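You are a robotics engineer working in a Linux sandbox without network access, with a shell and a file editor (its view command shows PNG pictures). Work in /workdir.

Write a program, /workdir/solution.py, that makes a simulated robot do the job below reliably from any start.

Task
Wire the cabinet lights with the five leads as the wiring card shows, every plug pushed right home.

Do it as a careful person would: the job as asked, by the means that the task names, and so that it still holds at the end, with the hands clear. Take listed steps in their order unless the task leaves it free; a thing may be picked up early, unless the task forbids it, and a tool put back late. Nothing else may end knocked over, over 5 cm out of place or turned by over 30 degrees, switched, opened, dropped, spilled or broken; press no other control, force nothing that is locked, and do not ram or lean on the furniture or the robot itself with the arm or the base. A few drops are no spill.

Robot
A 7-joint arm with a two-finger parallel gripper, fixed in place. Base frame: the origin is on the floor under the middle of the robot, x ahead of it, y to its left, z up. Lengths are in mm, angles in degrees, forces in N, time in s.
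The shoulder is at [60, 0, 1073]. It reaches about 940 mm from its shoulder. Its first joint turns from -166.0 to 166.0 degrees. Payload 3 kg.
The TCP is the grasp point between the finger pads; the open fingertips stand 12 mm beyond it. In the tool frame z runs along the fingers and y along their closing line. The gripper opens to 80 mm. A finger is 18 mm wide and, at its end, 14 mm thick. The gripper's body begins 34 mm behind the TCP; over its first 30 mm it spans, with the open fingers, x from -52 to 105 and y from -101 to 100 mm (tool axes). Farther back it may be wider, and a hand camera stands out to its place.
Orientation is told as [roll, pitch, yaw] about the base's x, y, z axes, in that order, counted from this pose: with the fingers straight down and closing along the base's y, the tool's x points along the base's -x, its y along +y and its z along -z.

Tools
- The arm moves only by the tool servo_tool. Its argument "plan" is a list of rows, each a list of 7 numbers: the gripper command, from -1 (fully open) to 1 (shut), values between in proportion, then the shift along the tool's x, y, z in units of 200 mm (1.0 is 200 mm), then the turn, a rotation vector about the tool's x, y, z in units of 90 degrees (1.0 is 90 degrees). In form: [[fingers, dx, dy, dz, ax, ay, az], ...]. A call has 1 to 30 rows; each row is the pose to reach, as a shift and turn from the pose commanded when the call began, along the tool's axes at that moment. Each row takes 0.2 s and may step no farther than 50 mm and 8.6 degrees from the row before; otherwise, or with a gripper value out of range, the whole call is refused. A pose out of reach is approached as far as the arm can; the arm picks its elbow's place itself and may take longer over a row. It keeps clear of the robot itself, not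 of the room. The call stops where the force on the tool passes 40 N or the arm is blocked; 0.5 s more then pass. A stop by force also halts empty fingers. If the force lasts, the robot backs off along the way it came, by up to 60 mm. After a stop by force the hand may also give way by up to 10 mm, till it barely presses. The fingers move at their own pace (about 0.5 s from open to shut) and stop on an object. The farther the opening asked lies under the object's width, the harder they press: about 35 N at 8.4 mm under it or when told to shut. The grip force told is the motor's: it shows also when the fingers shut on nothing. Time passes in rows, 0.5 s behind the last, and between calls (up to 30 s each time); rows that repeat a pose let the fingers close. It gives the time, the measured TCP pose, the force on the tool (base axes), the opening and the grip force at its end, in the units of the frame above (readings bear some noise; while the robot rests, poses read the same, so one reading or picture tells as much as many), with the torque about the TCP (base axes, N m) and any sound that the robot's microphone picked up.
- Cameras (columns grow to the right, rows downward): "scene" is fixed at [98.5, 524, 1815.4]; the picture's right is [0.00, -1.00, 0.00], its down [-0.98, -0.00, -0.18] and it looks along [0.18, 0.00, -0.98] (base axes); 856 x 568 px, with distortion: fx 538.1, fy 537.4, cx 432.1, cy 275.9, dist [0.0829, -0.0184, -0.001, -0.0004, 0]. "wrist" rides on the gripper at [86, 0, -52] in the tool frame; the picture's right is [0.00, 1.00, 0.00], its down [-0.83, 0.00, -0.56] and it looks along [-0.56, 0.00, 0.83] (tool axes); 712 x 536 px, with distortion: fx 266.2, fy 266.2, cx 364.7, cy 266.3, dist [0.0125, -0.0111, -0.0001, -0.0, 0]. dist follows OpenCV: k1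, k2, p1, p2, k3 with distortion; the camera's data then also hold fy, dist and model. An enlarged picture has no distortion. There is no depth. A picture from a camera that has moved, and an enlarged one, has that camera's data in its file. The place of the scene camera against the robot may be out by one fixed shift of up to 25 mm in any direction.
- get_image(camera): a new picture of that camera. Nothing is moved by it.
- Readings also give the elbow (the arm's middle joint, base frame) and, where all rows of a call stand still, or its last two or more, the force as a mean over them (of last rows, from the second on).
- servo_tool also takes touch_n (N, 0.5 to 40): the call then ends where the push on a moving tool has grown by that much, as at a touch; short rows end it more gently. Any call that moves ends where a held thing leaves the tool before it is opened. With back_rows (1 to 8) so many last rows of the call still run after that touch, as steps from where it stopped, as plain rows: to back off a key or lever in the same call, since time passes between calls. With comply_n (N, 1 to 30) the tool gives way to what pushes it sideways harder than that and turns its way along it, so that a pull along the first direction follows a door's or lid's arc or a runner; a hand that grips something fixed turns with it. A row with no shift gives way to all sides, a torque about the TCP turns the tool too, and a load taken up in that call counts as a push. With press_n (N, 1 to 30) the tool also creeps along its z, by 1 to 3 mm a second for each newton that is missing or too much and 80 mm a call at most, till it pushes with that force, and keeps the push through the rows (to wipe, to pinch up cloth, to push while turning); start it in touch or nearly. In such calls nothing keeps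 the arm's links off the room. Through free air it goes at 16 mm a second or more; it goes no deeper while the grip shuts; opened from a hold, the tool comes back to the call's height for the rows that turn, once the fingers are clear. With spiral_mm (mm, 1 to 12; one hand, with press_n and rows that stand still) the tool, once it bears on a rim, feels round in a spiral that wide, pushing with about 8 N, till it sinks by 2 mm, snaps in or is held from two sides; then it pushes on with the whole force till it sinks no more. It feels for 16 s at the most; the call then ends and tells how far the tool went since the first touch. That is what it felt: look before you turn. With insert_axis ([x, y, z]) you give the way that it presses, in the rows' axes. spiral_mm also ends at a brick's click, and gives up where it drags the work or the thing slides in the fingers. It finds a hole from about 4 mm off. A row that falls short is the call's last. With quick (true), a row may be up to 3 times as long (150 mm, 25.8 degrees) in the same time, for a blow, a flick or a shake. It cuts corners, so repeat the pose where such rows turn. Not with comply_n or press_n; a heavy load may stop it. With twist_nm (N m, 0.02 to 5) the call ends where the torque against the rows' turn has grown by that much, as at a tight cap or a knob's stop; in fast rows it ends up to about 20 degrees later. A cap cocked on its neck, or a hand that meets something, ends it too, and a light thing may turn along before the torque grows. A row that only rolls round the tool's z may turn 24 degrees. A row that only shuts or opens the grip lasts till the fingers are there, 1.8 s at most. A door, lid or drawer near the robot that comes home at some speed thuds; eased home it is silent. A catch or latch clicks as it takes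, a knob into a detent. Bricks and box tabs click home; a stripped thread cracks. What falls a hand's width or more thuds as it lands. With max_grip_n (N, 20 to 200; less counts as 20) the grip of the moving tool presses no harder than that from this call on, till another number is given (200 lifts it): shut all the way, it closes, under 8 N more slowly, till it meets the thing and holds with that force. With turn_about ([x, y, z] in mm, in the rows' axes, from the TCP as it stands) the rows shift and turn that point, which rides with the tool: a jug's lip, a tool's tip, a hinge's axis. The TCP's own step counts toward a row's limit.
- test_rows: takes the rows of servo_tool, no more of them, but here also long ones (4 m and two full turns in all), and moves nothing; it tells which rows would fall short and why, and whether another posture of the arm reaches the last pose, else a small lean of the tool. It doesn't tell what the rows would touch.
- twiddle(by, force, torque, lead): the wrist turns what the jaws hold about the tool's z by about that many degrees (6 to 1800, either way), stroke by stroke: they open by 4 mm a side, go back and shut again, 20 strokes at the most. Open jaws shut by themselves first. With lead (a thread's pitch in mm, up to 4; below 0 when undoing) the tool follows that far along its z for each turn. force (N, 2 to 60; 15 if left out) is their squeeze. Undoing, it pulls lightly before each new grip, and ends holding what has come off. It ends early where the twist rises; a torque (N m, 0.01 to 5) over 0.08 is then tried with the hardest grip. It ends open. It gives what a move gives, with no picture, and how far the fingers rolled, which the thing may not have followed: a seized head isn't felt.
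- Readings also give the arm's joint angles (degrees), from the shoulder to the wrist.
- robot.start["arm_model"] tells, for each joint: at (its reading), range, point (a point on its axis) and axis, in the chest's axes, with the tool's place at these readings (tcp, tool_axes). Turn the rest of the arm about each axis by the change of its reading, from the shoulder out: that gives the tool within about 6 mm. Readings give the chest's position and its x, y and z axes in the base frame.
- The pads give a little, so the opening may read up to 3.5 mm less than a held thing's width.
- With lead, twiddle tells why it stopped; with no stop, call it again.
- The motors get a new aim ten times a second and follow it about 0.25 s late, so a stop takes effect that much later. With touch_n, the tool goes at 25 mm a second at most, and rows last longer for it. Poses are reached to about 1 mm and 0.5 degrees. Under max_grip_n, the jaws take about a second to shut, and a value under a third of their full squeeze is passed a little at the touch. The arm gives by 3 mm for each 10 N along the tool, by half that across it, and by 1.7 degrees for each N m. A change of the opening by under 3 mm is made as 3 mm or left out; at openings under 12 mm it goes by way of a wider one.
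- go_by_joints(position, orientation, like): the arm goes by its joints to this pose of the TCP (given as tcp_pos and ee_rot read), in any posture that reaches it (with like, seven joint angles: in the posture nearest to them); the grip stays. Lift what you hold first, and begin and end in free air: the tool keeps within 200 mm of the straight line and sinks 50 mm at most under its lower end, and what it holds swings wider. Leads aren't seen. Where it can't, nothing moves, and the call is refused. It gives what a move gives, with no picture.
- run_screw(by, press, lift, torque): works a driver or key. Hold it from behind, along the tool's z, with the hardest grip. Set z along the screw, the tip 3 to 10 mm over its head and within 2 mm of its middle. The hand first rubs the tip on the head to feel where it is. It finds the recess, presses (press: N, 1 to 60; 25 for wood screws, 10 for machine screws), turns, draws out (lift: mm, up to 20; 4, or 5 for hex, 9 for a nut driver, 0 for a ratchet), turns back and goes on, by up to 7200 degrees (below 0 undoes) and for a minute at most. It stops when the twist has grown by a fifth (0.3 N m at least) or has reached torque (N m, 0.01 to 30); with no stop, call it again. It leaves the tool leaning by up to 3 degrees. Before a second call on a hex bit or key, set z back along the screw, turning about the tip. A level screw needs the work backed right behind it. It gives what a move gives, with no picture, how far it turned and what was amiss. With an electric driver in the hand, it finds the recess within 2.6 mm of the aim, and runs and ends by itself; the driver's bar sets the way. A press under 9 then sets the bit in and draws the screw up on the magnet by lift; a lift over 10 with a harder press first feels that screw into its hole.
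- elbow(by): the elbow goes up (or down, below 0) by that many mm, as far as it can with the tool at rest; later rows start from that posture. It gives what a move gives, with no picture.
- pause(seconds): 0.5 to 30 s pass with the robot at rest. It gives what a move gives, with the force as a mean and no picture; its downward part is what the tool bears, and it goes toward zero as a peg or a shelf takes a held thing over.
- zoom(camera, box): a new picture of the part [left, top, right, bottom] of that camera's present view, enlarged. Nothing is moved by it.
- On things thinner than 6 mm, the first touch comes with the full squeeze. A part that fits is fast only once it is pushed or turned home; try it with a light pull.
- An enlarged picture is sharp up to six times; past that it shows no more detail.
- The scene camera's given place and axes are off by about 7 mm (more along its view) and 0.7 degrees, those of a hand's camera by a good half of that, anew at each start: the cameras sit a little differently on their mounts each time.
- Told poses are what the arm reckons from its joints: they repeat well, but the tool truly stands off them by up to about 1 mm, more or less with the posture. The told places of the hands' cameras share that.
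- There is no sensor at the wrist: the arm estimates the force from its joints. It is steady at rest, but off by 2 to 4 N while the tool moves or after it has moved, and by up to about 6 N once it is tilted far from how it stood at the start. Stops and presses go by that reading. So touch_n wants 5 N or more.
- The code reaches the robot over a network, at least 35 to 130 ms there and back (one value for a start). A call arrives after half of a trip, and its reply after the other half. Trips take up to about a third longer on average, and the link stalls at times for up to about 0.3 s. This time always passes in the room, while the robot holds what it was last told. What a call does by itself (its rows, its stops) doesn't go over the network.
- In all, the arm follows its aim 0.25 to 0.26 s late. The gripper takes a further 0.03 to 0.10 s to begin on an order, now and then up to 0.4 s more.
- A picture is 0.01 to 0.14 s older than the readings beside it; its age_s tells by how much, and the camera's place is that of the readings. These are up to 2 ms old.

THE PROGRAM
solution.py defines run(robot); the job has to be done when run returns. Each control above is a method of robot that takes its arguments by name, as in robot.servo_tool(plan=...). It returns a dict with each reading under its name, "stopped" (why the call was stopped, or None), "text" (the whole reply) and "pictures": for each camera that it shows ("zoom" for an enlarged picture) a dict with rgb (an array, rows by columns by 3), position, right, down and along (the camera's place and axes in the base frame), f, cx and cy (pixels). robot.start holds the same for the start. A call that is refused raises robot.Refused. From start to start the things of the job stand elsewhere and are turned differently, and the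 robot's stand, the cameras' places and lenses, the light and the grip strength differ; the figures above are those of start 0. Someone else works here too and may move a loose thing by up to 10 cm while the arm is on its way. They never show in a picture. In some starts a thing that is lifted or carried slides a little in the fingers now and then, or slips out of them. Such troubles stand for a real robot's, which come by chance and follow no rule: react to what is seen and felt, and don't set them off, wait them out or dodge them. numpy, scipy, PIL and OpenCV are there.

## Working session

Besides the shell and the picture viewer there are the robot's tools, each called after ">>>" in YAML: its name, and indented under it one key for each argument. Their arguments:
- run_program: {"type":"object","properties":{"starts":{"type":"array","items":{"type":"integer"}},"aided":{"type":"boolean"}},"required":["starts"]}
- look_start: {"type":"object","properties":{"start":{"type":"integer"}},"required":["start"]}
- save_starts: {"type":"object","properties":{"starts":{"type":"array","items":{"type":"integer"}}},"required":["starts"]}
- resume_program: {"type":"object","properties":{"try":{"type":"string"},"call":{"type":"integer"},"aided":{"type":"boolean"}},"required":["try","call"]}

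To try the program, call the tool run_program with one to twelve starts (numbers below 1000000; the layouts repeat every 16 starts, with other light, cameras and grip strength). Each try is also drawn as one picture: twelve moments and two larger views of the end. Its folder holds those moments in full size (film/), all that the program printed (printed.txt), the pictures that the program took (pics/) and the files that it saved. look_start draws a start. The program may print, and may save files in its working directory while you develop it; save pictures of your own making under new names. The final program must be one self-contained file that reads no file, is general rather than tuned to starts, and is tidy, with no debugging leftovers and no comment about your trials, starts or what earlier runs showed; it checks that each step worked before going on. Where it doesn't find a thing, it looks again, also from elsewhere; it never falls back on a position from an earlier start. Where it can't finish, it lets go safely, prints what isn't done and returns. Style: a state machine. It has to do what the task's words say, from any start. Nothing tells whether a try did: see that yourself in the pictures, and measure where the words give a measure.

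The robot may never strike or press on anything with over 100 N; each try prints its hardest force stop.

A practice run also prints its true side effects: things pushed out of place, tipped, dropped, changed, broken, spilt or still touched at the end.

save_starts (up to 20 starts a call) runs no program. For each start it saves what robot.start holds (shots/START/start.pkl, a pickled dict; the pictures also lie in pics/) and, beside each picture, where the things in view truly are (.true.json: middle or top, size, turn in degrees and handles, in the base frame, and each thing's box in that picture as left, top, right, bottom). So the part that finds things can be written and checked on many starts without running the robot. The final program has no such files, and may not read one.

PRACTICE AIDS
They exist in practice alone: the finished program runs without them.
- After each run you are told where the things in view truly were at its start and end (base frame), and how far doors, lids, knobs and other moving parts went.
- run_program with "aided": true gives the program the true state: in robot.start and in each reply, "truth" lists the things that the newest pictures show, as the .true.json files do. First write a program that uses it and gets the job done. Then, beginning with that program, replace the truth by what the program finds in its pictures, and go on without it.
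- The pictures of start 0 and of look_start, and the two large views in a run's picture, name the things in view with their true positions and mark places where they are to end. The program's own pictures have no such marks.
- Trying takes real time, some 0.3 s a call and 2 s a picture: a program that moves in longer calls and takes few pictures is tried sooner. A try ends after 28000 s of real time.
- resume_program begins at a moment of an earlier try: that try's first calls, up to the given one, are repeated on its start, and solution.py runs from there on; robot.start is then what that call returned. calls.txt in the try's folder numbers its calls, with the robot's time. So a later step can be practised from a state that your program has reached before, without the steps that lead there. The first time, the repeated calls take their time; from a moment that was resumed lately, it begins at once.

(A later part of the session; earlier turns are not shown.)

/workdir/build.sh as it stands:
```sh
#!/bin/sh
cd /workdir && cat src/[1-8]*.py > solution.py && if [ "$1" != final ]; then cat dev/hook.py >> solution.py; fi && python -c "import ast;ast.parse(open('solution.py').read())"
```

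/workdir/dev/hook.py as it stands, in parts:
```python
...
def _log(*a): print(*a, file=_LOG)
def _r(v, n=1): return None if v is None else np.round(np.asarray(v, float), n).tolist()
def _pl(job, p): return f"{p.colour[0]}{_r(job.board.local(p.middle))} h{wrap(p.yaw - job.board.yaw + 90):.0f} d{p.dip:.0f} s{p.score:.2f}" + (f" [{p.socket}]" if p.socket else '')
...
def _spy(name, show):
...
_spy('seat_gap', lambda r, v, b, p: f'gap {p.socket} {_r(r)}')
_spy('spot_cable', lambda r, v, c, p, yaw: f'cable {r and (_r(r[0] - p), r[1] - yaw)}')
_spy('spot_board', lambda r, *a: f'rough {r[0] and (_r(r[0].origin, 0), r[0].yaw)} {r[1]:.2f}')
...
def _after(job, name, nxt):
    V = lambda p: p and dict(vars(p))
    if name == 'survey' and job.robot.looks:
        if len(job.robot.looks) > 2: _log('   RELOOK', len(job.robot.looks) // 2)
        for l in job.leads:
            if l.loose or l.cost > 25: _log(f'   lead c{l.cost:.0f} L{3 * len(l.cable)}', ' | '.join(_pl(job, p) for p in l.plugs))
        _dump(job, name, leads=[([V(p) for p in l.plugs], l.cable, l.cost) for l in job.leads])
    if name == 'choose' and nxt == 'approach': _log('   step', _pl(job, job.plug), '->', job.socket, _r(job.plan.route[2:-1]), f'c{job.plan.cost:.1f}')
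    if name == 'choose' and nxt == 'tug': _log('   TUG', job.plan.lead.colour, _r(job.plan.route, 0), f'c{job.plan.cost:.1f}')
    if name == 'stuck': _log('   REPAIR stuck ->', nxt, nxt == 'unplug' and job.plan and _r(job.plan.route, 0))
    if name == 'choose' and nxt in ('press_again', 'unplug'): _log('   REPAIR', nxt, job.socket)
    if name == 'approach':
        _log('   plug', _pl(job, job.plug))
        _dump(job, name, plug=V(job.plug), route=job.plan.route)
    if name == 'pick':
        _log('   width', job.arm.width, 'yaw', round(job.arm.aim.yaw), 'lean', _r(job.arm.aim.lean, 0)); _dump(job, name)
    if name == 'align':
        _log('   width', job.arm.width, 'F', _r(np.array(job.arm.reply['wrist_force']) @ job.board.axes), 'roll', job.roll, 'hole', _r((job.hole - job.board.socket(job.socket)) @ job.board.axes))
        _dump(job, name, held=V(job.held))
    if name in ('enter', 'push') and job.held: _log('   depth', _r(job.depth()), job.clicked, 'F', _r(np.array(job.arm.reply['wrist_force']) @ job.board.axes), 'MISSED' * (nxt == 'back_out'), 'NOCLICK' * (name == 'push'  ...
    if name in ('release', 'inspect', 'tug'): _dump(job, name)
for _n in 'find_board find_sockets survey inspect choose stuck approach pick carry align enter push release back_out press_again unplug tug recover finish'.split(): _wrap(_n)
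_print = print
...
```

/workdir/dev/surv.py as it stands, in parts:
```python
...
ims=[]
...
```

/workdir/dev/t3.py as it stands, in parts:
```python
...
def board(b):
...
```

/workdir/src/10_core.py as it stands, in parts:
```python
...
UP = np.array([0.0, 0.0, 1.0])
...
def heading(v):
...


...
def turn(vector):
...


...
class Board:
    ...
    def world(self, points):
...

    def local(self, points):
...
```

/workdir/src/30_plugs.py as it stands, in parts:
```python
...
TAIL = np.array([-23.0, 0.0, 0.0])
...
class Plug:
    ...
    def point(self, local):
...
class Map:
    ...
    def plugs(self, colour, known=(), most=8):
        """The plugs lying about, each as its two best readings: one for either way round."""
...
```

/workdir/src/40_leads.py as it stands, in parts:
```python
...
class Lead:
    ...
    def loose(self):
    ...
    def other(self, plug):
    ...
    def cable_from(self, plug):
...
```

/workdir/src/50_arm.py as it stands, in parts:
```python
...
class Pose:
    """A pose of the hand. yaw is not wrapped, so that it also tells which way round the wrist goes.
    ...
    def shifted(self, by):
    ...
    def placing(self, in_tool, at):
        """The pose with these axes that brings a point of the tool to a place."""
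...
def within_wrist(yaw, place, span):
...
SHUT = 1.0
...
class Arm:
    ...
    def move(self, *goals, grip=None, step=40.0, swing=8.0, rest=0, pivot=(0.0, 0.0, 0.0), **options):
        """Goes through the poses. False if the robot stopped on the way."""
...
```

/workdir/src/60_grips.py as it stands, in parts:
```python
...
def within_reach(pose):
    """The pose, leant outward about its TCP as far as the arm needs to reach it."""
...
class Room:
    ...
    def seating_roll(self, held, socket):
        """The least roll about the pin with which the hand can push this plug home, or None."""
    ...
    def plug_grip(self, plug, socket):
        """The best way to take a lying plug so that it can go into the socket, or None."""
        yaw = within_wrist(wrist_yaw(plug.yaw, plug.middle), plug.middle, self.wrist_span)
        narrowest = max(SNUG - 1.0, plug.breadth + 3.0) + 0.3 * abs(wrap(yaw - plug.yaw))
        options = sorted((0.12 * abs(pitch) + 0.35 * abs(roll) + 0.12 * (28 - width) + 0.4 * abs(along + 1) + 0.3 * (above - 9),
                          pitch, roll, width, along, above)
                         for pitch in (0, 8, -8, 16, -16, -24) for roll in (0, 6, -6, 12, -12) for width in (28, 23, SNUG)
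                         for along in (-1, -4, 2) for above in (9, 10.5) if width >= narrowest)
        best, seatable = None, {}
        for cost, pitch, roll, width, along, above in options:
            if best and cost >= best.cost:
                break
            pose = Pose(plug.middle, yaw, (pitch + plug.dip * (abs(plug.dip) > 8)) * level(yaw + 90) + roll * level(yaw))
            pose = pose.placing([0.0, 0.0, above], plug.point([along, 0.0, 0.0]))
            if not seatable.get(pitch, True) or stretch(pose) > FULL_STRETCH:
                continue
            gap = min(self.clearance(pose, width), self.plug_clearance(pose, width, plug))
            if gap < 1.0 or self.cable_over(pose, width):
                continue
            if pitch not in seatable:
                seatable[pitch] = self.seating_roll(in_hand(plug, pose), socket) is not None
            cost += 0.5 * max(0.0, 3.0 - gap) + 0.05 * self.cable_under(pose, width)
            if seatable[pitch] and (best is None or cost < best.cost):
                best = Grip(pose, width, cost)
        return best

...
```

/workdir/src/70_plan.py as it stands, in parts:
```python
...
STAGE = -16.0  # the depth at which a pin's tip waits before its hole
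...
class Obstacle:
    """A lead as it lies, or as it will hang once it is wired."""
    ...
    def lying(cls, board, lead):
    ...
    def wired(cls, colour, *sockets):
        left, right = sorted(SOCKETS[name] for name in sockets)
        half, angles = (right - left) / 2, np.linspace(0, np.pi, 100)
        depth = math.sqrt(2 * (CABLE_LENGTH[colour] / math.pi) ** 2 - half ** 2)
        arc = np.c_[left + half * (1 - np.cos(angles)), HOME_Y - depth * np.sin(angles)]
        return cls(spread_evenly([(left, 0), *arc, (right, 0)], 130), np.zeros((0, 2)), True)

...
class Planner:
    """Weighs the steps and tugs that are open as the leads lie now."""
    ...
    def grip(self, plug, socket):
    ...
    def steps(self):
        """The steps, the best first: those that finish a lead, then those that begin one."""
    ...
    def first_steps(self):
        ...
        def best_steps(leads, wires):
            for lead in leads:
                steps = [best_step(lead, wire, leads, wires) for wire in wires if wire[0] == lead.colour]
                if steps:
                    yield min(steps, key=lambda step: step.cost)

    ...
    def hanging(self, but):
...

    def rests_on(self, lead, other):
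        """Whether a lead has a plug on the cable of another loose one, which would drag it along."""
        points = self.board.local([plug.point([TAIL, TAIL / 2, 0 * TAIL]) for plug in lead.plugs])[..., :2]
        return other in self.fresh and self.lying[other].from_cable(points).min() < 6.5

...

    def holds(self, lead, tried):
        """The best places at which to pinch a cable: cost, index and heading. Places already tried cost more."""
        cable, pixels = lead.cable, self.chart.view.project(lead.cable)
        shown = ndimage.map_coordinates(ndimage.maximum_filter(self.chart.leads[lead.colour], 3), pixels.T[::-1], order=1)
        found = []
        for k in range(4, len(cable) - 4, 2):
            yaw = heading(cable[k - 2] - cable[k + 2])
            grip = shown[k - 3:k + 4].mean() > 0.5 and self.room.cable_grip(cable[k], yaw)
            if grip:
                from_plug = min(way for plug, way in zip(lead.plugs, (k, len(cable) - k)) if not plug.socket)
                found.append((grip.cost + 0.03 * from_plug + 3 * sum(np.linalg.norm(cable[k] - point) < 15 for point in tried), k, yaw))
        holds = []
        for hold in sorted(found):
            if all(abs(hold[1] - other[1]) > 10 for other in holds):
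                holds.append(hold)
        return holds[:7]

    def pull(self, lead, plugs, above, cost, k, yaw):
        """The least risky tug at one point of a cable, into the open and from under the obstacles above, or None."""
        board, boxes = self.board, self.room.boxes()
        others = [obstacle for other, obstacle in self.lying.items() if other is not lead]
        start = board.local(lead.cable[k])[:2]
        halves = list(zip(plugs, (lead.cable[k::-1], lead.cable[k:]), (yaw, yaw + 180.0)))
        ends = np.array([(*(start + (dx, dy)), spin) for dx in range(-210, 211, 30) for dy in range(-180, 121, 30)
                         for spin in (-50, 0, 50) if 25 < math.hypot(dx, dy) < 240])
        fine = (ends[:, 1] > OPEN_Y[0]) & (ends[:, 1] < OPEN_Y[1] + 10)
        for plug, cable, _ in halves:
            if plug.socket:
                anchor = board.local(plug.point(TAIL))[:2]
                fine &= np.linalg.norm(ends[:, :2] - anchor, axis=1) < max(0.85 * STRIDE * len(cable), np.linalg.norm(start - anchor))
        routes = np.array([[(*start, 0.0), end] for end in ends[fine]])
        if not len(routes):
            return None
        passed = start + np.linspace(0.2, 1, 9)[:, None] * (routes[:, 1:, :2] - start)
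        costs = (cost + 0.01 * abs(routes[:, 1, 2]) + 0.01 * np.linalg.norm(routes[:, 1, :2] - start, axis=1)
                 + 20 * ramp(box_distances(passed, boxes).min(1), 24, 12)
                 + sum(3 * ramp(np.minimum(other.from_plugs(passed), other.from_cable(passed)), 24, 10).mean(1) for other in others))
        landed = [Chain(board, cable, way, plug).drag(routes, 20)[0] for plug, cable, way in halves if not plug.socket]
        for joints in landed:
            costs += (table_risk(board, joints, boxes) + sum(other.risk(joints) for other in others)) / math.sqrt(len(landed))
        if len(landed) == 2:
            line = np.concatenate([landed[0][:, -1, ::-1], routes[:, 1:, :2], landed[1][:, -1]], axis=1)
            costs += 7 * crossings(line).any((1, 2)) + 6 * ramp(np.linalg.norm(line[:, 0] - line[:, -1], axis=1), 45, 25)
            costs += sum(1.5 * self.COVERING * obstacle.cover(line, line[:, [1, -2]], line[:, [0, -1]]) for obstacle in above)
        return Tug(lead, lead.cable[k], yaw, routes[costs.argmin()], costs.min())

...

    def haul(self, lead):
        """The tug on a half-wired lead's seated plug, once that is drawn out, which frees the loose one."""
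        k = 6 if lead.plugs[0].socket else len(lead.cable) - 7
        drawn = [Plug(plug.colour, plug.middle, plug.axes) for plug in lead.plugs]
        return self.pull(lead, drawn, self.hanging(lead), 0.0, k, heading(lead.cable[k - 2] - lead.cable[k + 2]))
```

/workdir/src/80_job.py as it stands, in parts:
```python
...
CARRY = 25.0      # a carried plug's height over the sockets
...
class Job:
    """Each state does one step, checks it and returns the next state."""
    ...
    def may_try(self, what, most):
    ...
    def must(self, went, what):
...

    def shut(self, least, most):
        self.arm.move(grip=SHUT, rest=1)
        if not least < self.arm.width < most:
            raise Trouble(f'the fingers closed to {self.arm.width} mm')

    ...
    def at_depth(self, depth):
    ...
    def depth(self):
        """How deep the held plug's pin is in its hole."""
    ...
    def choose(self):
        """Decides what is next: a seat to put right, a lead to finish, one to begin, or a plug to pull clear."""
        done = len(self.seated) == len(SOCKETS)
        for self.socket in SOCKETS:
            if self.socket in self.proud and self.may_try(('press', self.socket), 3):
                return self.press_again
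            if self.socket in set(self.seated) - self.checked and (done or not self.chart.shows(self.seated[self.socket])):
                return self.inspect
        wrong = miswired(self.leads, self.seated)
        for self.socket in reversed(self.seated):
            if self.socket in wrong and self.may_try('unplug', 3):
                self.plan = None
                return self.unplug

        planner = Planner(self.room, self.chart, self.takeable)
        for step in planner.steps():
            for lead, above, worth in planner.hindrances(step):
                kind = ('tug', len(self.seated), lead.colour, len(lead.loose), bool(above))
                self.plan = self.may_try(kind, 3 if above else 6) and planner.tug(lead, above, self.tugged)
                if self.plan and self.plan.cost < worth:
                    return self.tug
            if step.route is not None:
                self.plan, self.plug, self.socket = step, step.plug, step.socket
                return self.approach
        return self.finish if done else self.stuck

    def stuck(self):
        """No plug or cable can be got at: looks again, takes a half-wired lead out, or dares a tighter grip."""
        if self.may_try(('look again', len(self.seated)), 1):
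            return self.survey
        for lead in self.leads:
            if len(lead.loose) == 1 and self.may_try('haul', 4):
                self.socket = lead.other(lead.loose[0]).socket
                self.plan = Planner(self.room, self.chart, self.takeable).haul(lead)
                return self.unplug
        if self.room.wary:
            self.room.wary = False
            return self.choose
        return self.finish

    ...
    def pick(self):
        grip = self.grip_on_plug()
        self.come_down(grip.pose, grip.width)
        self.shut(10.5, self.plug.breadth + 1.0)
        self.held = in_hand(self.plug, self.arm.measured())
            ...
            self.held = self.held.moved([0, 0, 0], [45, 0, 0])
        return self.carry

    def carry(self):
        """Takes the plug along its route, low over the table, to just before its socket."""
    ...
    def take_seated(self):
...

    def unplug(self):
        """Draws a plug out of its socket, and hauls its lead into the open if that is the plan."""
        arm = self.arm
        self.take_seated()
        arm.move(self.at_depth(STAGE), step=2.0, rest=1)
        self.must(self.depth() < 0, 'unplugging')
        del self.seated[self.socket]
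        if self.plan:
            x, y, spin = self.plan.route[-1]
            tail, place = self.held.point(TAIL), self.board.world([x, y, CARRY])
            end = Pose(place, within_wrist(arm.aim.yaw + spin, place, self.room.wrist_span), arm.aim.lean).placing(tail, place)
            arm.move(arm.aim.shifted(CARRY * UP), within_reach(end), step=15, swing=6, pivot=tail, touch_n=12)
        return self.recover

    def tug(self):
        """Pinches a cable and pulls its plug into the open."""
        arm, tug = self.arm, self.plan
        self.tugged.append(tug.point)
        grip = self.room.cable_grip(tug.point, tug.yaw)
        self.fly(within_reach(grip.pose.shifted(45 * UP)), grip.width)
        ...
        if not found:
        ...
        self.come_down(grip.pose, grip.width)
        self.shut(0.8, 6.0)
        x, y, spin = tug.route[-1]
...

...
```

```bash
cd /workdir/dev && python surv.py 022_start180031 2,3,4,5,6,7,8,9,10,11,12,13,14,15,16 0.62 && grep -n "step\|TUG\|TROUBLE" ../runs/022_start180031/log.txt | cut -c1-140
```

```text
13:   step w[549.2, -171.0, -26.0] h11 d0 s0.86 -> splitter C [[447.0, -115.0, 0.5]] c22.9
37:   step w[499.8, -162.1, -26.0] h19 d0 s0.92 -> light C [] c0.0
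68:   TUG blue [[80.0, -120.0, 0.0], [20.0, -180.0, 0.0]] c2.0
77:   TUG blue [[6.0, -166.0, 0.0], [-24.0, -106.0, 50.0]] c2.2
87:   TUG blue [[-16.0, -122.0, 0.0], [-46.0, -122.0, 50.0]] c1.8
96:   step w[408.7, -175.9, -26.0] h-0 d0 s0.88 -> splitter B [[409.0, -190.0, 1.0]] c17.0
118:   step w[454.2, -183.8, -26.0] h-0 d0 s0.90 -> light B [] c0.0
140:   TUG blue [[-59.0, -112.0, 0.0], [-119.0, -82.0, 0.0]] c1.9
148:   TUG blue [[-122.0, -81.0, 0.0], [-182.0, -81.0, 0.0]] c1.9
156:   TUG blue [[-160.0, -101.0, 0.0], [-220.0, -131.0, 0.0]] c1.8
165:   step w[30.8, -54.2, -26.0] h11 d0 s0.80 -> splitter A [] c28.7
186:   step w[200.0, -181.9, -26.0] h-7 d0 s0.84 -> light A [] c0.0
214:   TUG blue [[122.0, -103.0, 0.0], [32.0, -103.0, 0.0]] c3.5
221:   TUG blue [[106.0, -71.0, 0.0], [16.0, -71.0, 0.0]] c2.8
228:   step b[143.6, -115.6, -26.0] h-49 d0 s0.88 -> dimmer OUT [[120.0, -190.0, 1.0]] c4.8
248:   step b[165.4, -95.8, -26.0] h82 d-0 s0.91 -> splitter IN [] c0.6
267:   step r[-52.3, -156.1, -26.0] h15 d0 s0.87 -> driver OUT [[0.0, -115.0, 1.0]] c2.7
286:   step r[71.4, -180.9, -26.0] h-34 d0 s0.85 -> dimmer IN [] c0.0
```

View /workdir/dev/a.png

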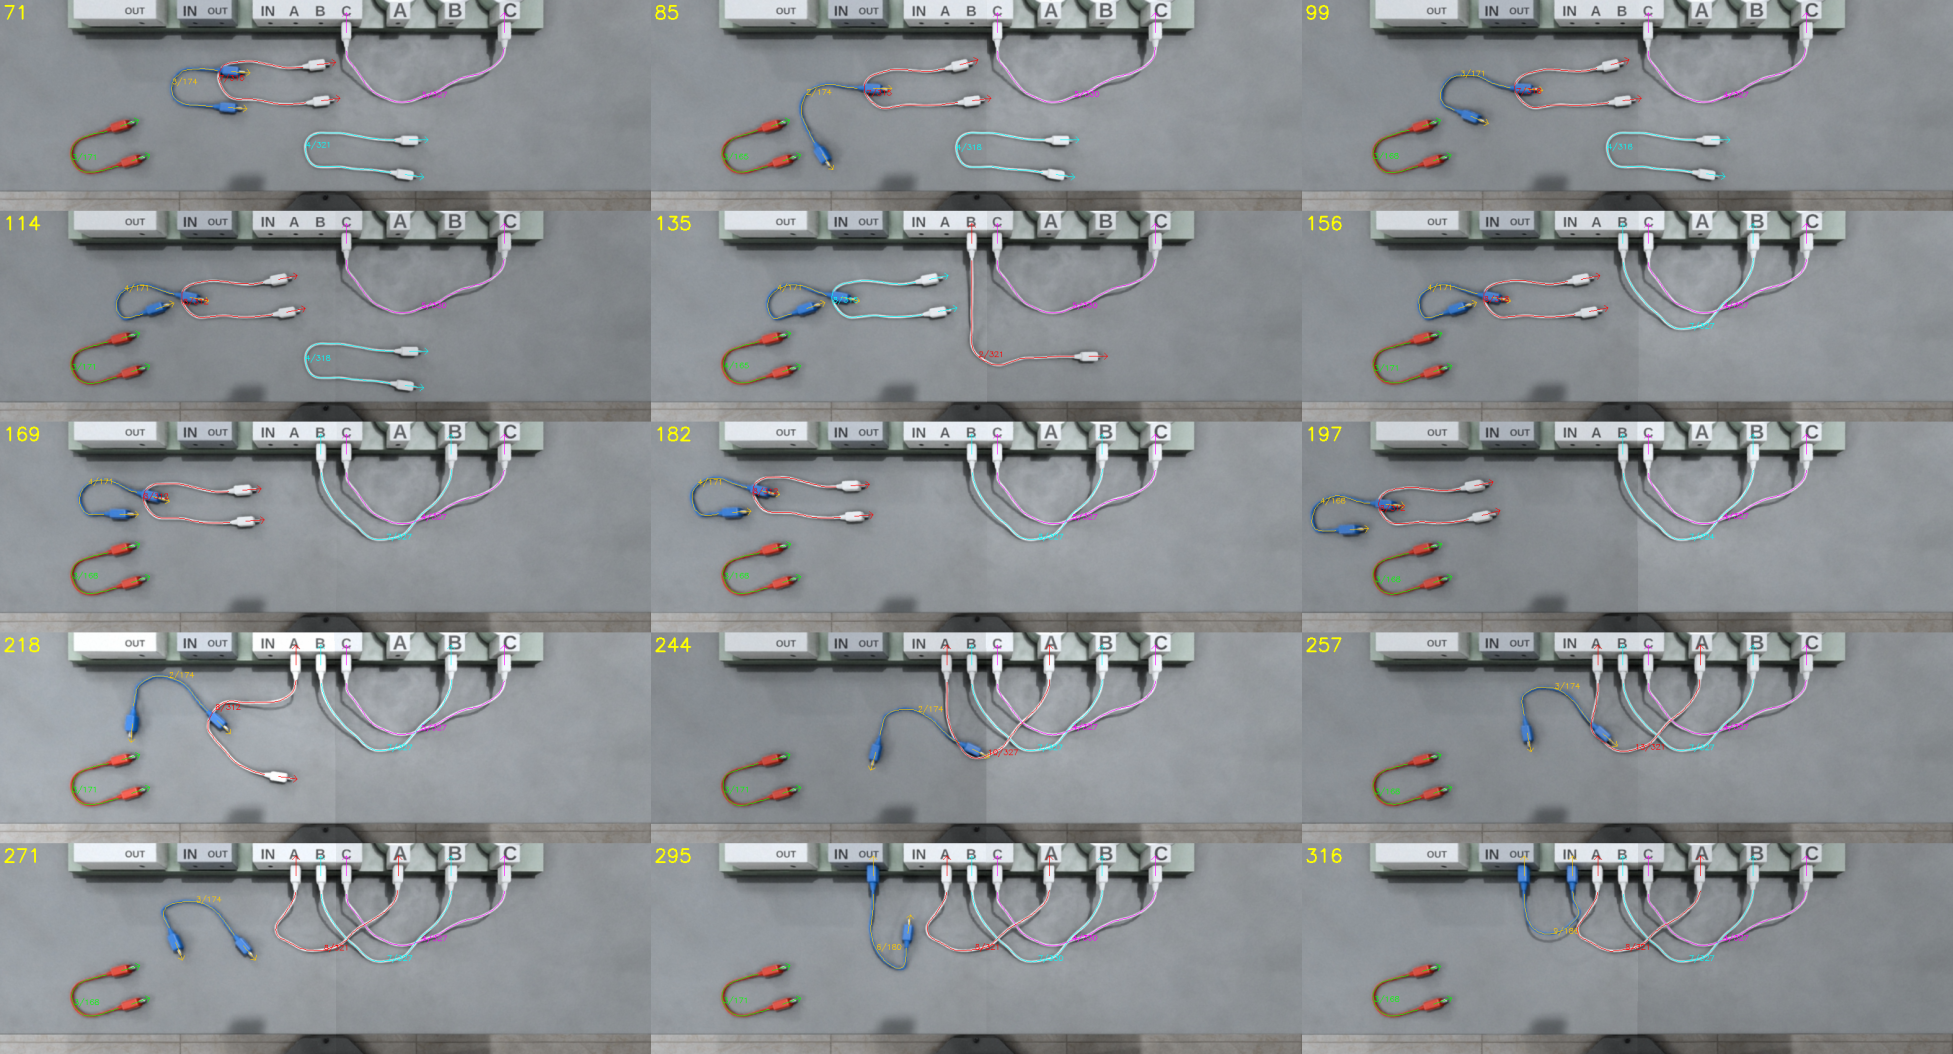

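```bash
cd /workdir && python - <<'EOF'
def sub(path, old, new):
    s = open(path).read(); assert s.count(old) == 1, (path, old, s.count(old)); open(path, 'w').write(s.replace(old, new))
s = open('src/70_plan.py').read()
s = s[:s.index('    def haul(self, lead):')] + '''    def haul(self, lead, plug, above):
        """The tug on a plug itself, which is first drawn out if it is seated."""
        k = 4 if plug is lead.plugs[0] else len(lead.cable) - 5
        drawn = [Plug(end.colour, end.middle, end.axes) for end in lead.plugs]
        return self.pull(lead, drawn, above + self.hanging(lead), 0.0, k, heading(lead.cable[k - 2] - lead.cable[k + 2]))
'''
i, j = s.index('    def rests_on('), s.index('    def holds(')
s = s[:i] + '''    def arc_of(self, step):
        return next(arc for wire, arc in self.arcs.items() if step.socket in wire)

    def burdens(self, step):
        """The plugs that lie on the cable of the lead that a step begins with, each with the haul that lifts it off."""
        for lead in self.fresh if step.lead in self.fresh else ():
            for plug in lead.plugs if lead is not step.lead else ():
                body = self.board.local(plug.point([TAIL, TAIL / 2, 0 * TAIL]))[:, :2]
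                if self.lying[step.lead].from_cable(body).min() < 6.5 and self.grip(plug, None):
                    yield plug, self.haul(lead, plug, [self.lying[step.lead], self.arc_of(step)])

    def hindrances(self, step):
        """The leads to pull away before a step, each with what it is to come clear of and what that is worth."""
        for lead in self.fresh:
            above = self.hanging(lead) if lead is step.lead else [self.arc_of(step)]
            cover = max((self.cover(obstacle, lead) for obstacle in above), default=0.0)
            if cover > 0.65 and (lead is not step.lead or step.route is not None):
                yield lead, above, 1.5 * self.COVERING * cover
        if step.route is None:
            yield step.lead, [], math.inf

''' + s[j:]
open('src/70_plan.py', 'w').write(s)
sub('src/60_grips.py', '''so that it can go into the socket, or None."""''', '''so that it can go into the socket, if one is given, or None."""''')
sub('src/60_grips.py', "seatable[pitch] = self.seating_roll(", "seatable[pitch] = not socket or self.seating_roll(")
sub('src/80_job.py', '''        for step in planner.steps():
''', '''        for step in planner.steps():
            for self.plug, self.plan in planner.burdens(step):
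                if self.plan and self.may_try('lift', 3):
                    self.socket = None
                    return self.approach
''')
sub('src/80_job.py', '''                self.socket = lead.other(lead.loose[0]).socket
                self.plan = Planner(self.room, self.chart, self.takeable).haul(lead)
''', '''                plug = lead.other(lead.loose[0])
                self.plan, self.socket = Planner(self.room, self.chart, self.takeable).haul(lead, plug, []), plug.socket
''')
sub('src/80_job.py', '''        return self.carry

''', '''        return self.carry if self.socket else self.haul

''')
s = open('src/80_job.py').read()
i, j = s.index('    def unplug(self):'), s.index('    def tug(self):')
s = s[:i] + '''    def unplug(self):
        """Draws a plug out of a wrong socket, or out of a right one to free its lead's other plug."""
        self.take_seated()
        self.arm.move(self.at_depth(STAGE), step=2.0, rest=1)
        self.must(self.depth() < 0, 'unplugging')
        del self.seated[self.socket]
        return self.haul if self.plan else self.recover

    def haul(self):
        """Lifts the held plug and takes it into the open, with its lead behind it."""
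        arm, (x, y, spin) = self.arm, self.plan.route[-1]
        tail, place = self.held.point(TAIL), self.board.world([x, y, CARRY])
        yaw = within_wrist(arm.aim.yaw + spin, place, self.room.wrist_span)
        up = arm.aim.shifted((place[2] - arm.aim.point(tail)[2]) * UP)
        end = Pose(place, yaw, turn((yaw - up.yaw) * UP) @ up.lean).placing(tail, place)
        arm.move(within_reach(up), within_reach(end), step=15, swing=6, pivot=tail, touch_n=12)
        return self.recover

''' + s[j:]
open('src/80_job.py', 'w').write(s)
sub('src/80_job.py', '''    def shut(self, least, most):
        self.arm.move(grip=SHUT, rest=1)
''', '''    def shut(self, least, most, force=200):
        self.arm.move(grip=SHUT, rest=1, max_grip_n=force)
''')
sub('src/80_job.py', "self.shut(0.8, 6.0)", "self.shut(0.8, 6.0, force=20)")
s=open('dev/hook.py').read()
s=s.replace("unplug tug recover", "unplug haul tug recover")
s=s.replace("_log('   step', _pl(job, job.plug)", "_log('   step' if job.socket else '   TUG by plug ' + str(_r(job.plan.route, 0)), _pl(job, job.plug)")
s=s.replace("_spy('spot_cable'", "_shut = Job.shut\ndef _shut2(self, *a, **k):\n    try: _shut(self, *a, **k)\n    finally: _log('   shut', self.arm.width, self.arm.reply['finger_force'], self.arm.reply['wrist_force'], 't', self.robot.clock)\nJob.shut = _shut2\n_spy('spot_cable'")
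open('dev/hook.py','w').write(s)
s=open('dev/t15.py').read()
s=s.replace("""    for lead in leads:
        if len(lead.loose)==1:
            tug=pl.haul(lead);""","""    for tug in [pl.haul(l,l.other(l.loose[0]),[]) for l in leads if len(l.loose)==1]+[t for _,t in pl.burdens(st)]:
        if tug:
            lead=tug.lead;""")
open('dev/t15.py','w').write(s)
EOF
cd dev && python t15.py 022_start180031:0 022_start180031:2 022_start180031:3 022_start180031:7 019_start173567:8 019_start173567:18 022_start180007:4 022_start180007:5 022_start180007:6 022_start180007:7 022_start180007:8 022_start180002:4
```

```text
022_start180031:0 t1.9 w549>splitter C 23.9 | w411>splitter C 24.6 | w261>splitter A 26.6 | b125>dimmer OUT 34.1 | r-52>dimmer IN 34.2
022_start180031:2 t0.9 w261>splitter A 17.2 | w409>splitter B 25.2 | b124>dimmer OUT 26.7 | r-52>dimmer IN 27.6
     haul ([[87.0, -62.0, 0.0], [-3.0, -122.0, 50.0]], np.float64(2.2))
022_start180031:3 t1.0 w248>splitter A 19.3 | w409>splitter B 22.7 | b111>splitter IN 29.4 | r-34>dimmer IN 30.1
     haul ([[72.0, -90.0, 0.0], [12.0, -90.0, 50.0]], np.float64(2.5))
022_start180031:7 t0.4 w214>light A 14.0 | b59>dimmer OUT 26.5 | r-50>driver OUT 34.4
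     haul ([[22.0, -81.0, 0.0], [-128.0, -81.0, 50.0]], np.float64(2.5))
019_start173567:8 t0.6 b251>dimmer OUT 99.0 NOGRIP | r-51>driver OUT 4.7 | w241>splitter B 4.7
     hindrance blue 216 worth inf tug None t0.1
     haul ([[193.0, -47.0, 0.0], [13.0, -107.0, 0.0]], np.float64(3.4))
019_start173567:18 t0.2 b252>dimmer OUT 99.0 NOGRIP
     hindrance blue 224 worth inf tug None t0.0
     haul ([[220.0, -30.0, 0.0], [100.0, -210.0, 50.0]], np.float64(12.1))
022_start180007:4 t0.4 w189>splitter A 12.2 | r-107>driver OUT 22.6 | b96>dimmer OUT 24.6
022_start180007:5 t0.5 w281>light A 99.0 NOGRIP | b102>splitter IN 6.8 | r-107>driver OUT 7.0
     hindrance white 240 worth inf tug ([[272.0, -111.0, 0.0], [182.0, -171.0, 0.0]], np.float64(3.5)) t0.2
     haul ([[230.0, -48.0, 0.0], [20.0, -138.0, 0.0]], np.float64(4.1))
022_start180007:6 t0.5 w227>light A 99.0 NOGRIP | b101>splitter IN 6.8 | r-107>driver OUT 6.9
     hindrance white 228 worth inf tug ([[246.0, -116.0, 0.0], [246.0, -146.0, 0.0]], np.float64(0.9)) t0.2
     haul ([[231.0, -53.0, 0.0], [171.0, -143.0, 0.0]], np.float64(1.4))
022_start180007:7 t0.5 w231>light A 99.0 NOGRIP | b102>splitter IN 6.8 | r-107>driver OUT 6.9
     hindrance white 230 worth inf tug ([[247.0, -112.0, 0.0], [247.0, -142.0, 0.0]], np.float64(0.8)) t0.2
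     haul ([[231.0, -47.0, 0.0], [201.0, -167.0, 50.0]], np.float64(2.1))
022_start180007:8 t0.5 w243>light A 99.0 NOGRIP | b102>splitter IN 6.8 | r-107>driver OUT 6.9
     hindrance white 227 worth inf tug ([[252.0, -118.0, 0.0], [252.0, -148.0, 0.0]], np.float64(0.9)) t0.2
     haul ([[231.0, -50.0, 0.0], [201.0, -170.0, 50.0]], np.float64(2.2))
022_start180002:4 t0.3 w170>splitter B 24.2 | b8>splitter IN 38.9 | r-136>dimmer IN 48.2
```

View /workdir/dev/a.png

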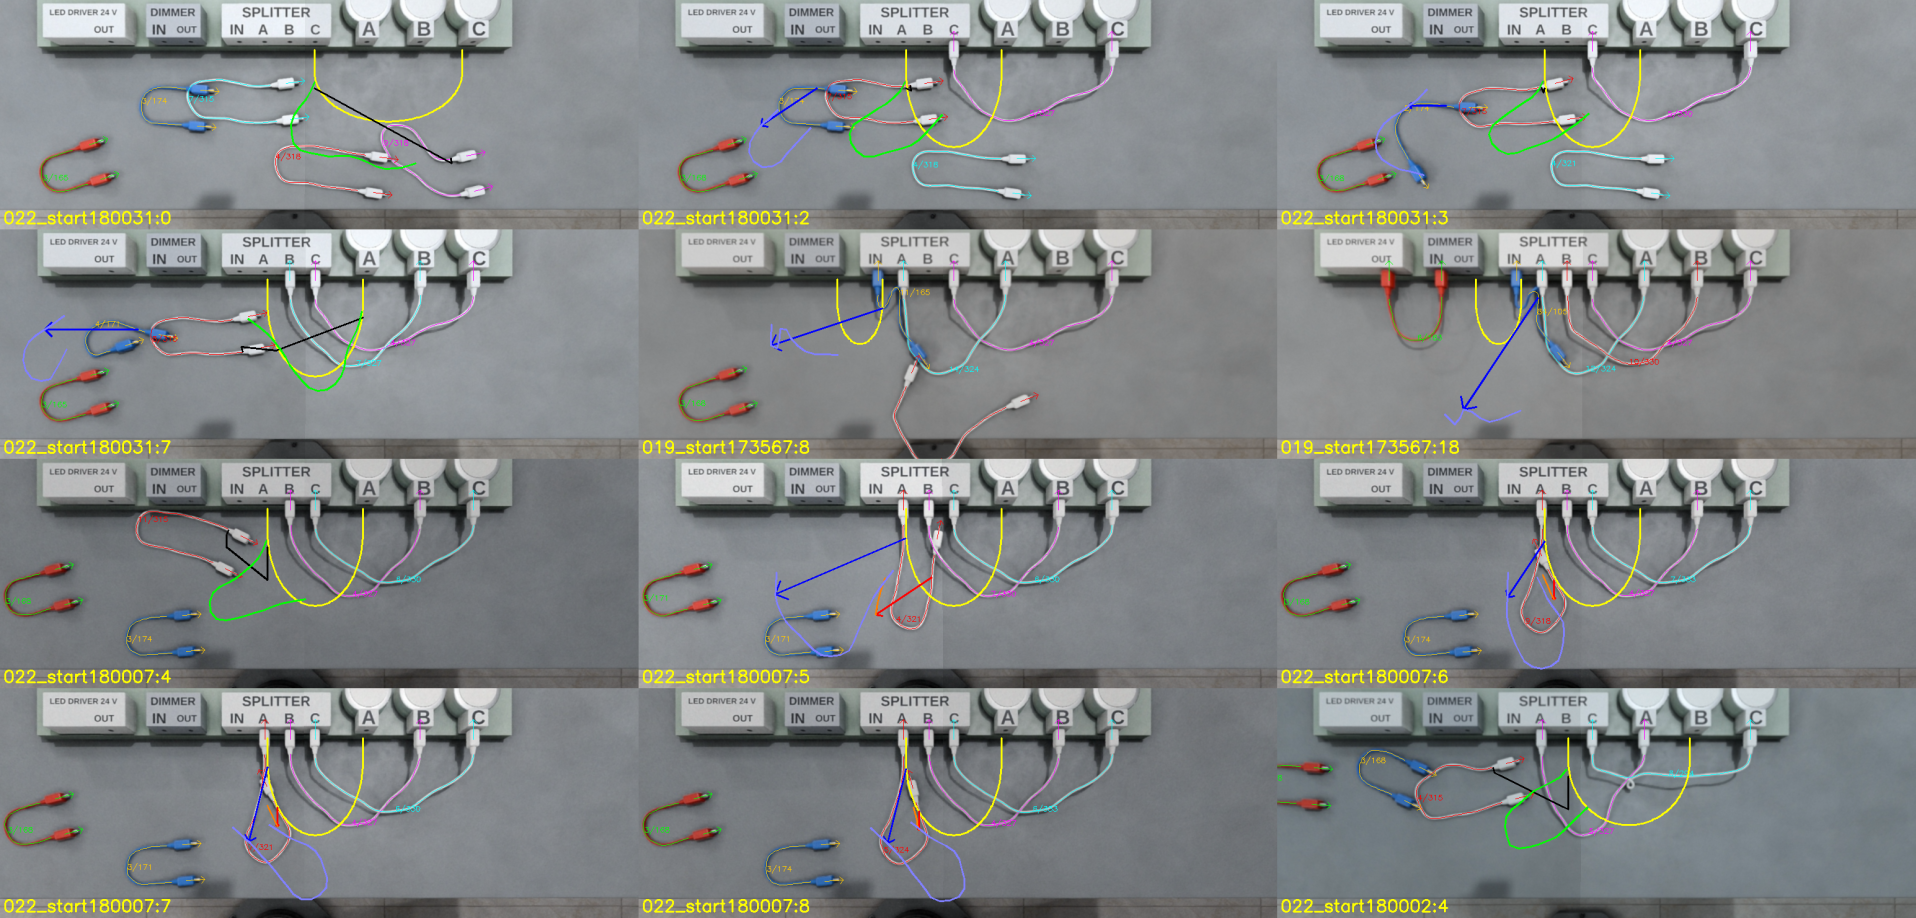

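```bash
cd /workdir && python - <<'EOF'
def sub(path, old, new):
    s = open(path).read(); assert s.count(old) == 1, (path, old, s.count(old)); open(path, 'w').write(s.replace(old, new))
sub('src/70_plan.py', '''        start = board.local(lead.cable[k])[:2]
''', '''        others += [Obstacle(board.local(lead.cable_from(plug)[:35])[:, :2], [], True) for plug in plugs if plug.socket]
        start = board.local(lead.cable[k])[:2]
''')
sub('src/70_plan.py', "130), np.zeros((0, 2)), True)", "130), [], True)")
EOF
cd dev && grep -n "TUG" ../runs/01[2389]_*/log.txt ../runs/022*/log.txt | wc -l; python t15.py 022_start180007:5 022_start180007:6 022_start180007:7 022_start180007:8 022_start180009:1 022_start180009:3 019_start173567:14 019_start173567:15 021_start173567:5
```

```text
66
022_start180007:5 t0.5 w281>light A 99.0 NOGRIP | b102>splitter IN 6.8 | r-107>driver OUT 7.0
     hindrance white 240 worth inf tug ([[272.0, -111.0, 0.0], [242.0, -201.0, 0.0]], np.float64(4.6)) t0.2
     haul ([[230.0, -48.0, 0.0], [20.0, -138.0, 0.0]], np.float64(4.1))
022_start180007:6 t0.5 w227>light A 99.0 NOGRIP | b101>splitter IN 6.8 | r-107>driver OUT 6.9
     hindrance white 228 worth inf tug ([[246.0, -116.0, 0.0], [276.0, -176.0, 0.0]], np.float64(2.2)) t0.2
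     haul ([[231.0, -53.0, 0.0], [171.0, -143.0, 0.0]], np.float64(1.4))
022_start180007:7 t0.5 w231>light A 99.0 NOGRIP | b102>splitter IN 6.8 | r-107>driver OUT 6.9
     hindrance white 230 worth inf tug ([[247.0, -112.0, 0.0], [277.0, -172.0, 0.0]], np.float64(1.8)) t0.2
     haul ([[231.0, -47.0, 0.0], [201.0, -167.0, 50.0]], np.float64(2.1))
022_start180007:8 t0.5 w243>light A 99.0 NOGRIP | b102>splitter IN 6.8 | r-107>driver OUT 6.9
     hindrance white 227 worth inf tug ([[252.0, -118.0, 0.0], [282.0, -178.0, 0.0]], np.float64(1.3)) t0.2
     haul ([[231.0, -50.0, 0.0], [201.0, -170.0, 50.0]], np.float64(2.2))
022_start180009:1 t1.6 w447>splitter B 99.0 NOGRIP | w205>splitter A 26.3 | w682>light C 26.3 | b142>dimmer OUT 35.4 | r-77>dimmer IN 37.4
     hindrance white 446 worth inf tug ([[420.0, -101.0, 0.0], [390.0, -131.0, 0.0]], np.float64(1.0)) t0.2
     haul ([[465.0, -50.0, 0.0], [495.0, -170.0, 0.0]], np.float64(1.6))
022_start180009:3 t1.2 w713>splitter C 26.1 NOGRIP | w205>splitter A 26.1 | r-77>dimmer IN 36.5 | b142>dimmer OUT 36.7
     hindrance white 637 worth inf tug ([[635.0, -17.0, 0.0], [635.0, -137.0, 0.0]], np.float64(2.9)) t0.3
019_start173567:14 t0.5 b252>dimmer OUT 99.0 NOGRIP | w232>splitter B 99.0 NOGRIP
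     hindrance blue 215 worth inf tug None t0.1
     haul ([[192.0, -46.0, 0.0], [42.0, -196.0, 50.0]], np.float64(4.2))
     haul ([[464.0, -47.0, 0.0], [584.0, -197.0, 50.0]], np.float64(11.8))
019_start173567:15 t0.3 w212>splitter B 0.0 | b251>dimmer OUT 99.0 NOGRIP
     haul ([[193.0, -47.0, 0.0], [103.0, -197.0, 0.0]], np.float64(6.7))
     haul ([[463.0, -53.0, 0.0], [673.0, -143.0, 50.0]], np.float64(12.3))
021_start173567:5 t0.3 b114>dimmer OUT 99.0 NOGRIP
     hindrance blue 147 worth inf tug ([[144.0, -107.0, 0.0], [114.0, -137.0, 50.0]], np.float64(12.4)) t0.1
     haul ([[193.0, -50.0, 0.0], [193.0, -170.0, 0.0]], np.float64(8.2))
```

View /workdir/dev/a.png

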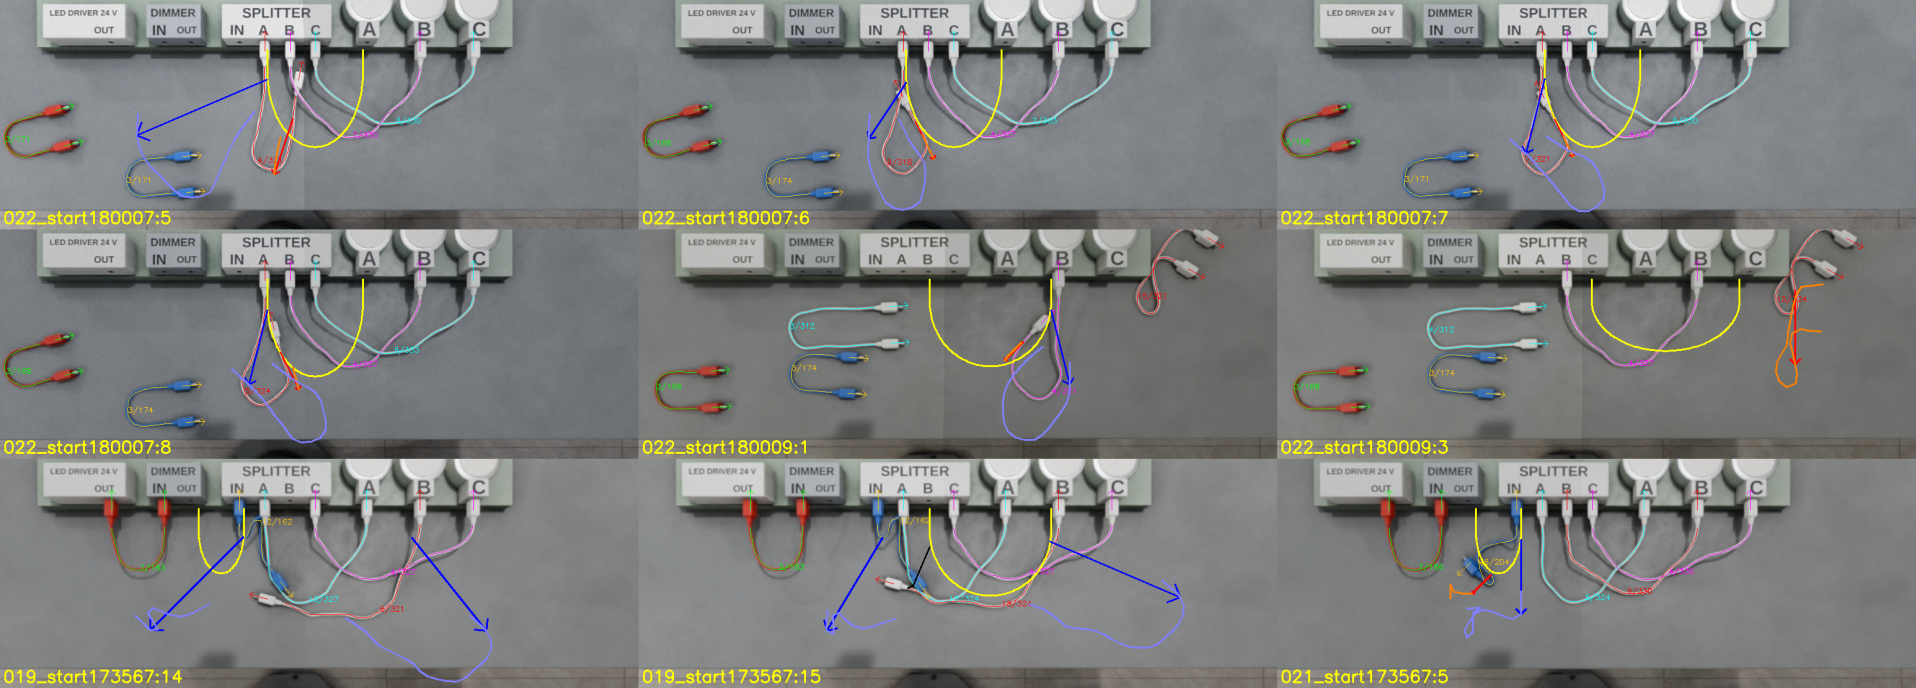

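```bash
cd /workdir && ./build.sh && cp -r src dev/old/src_023
```

```text
(no output)
```

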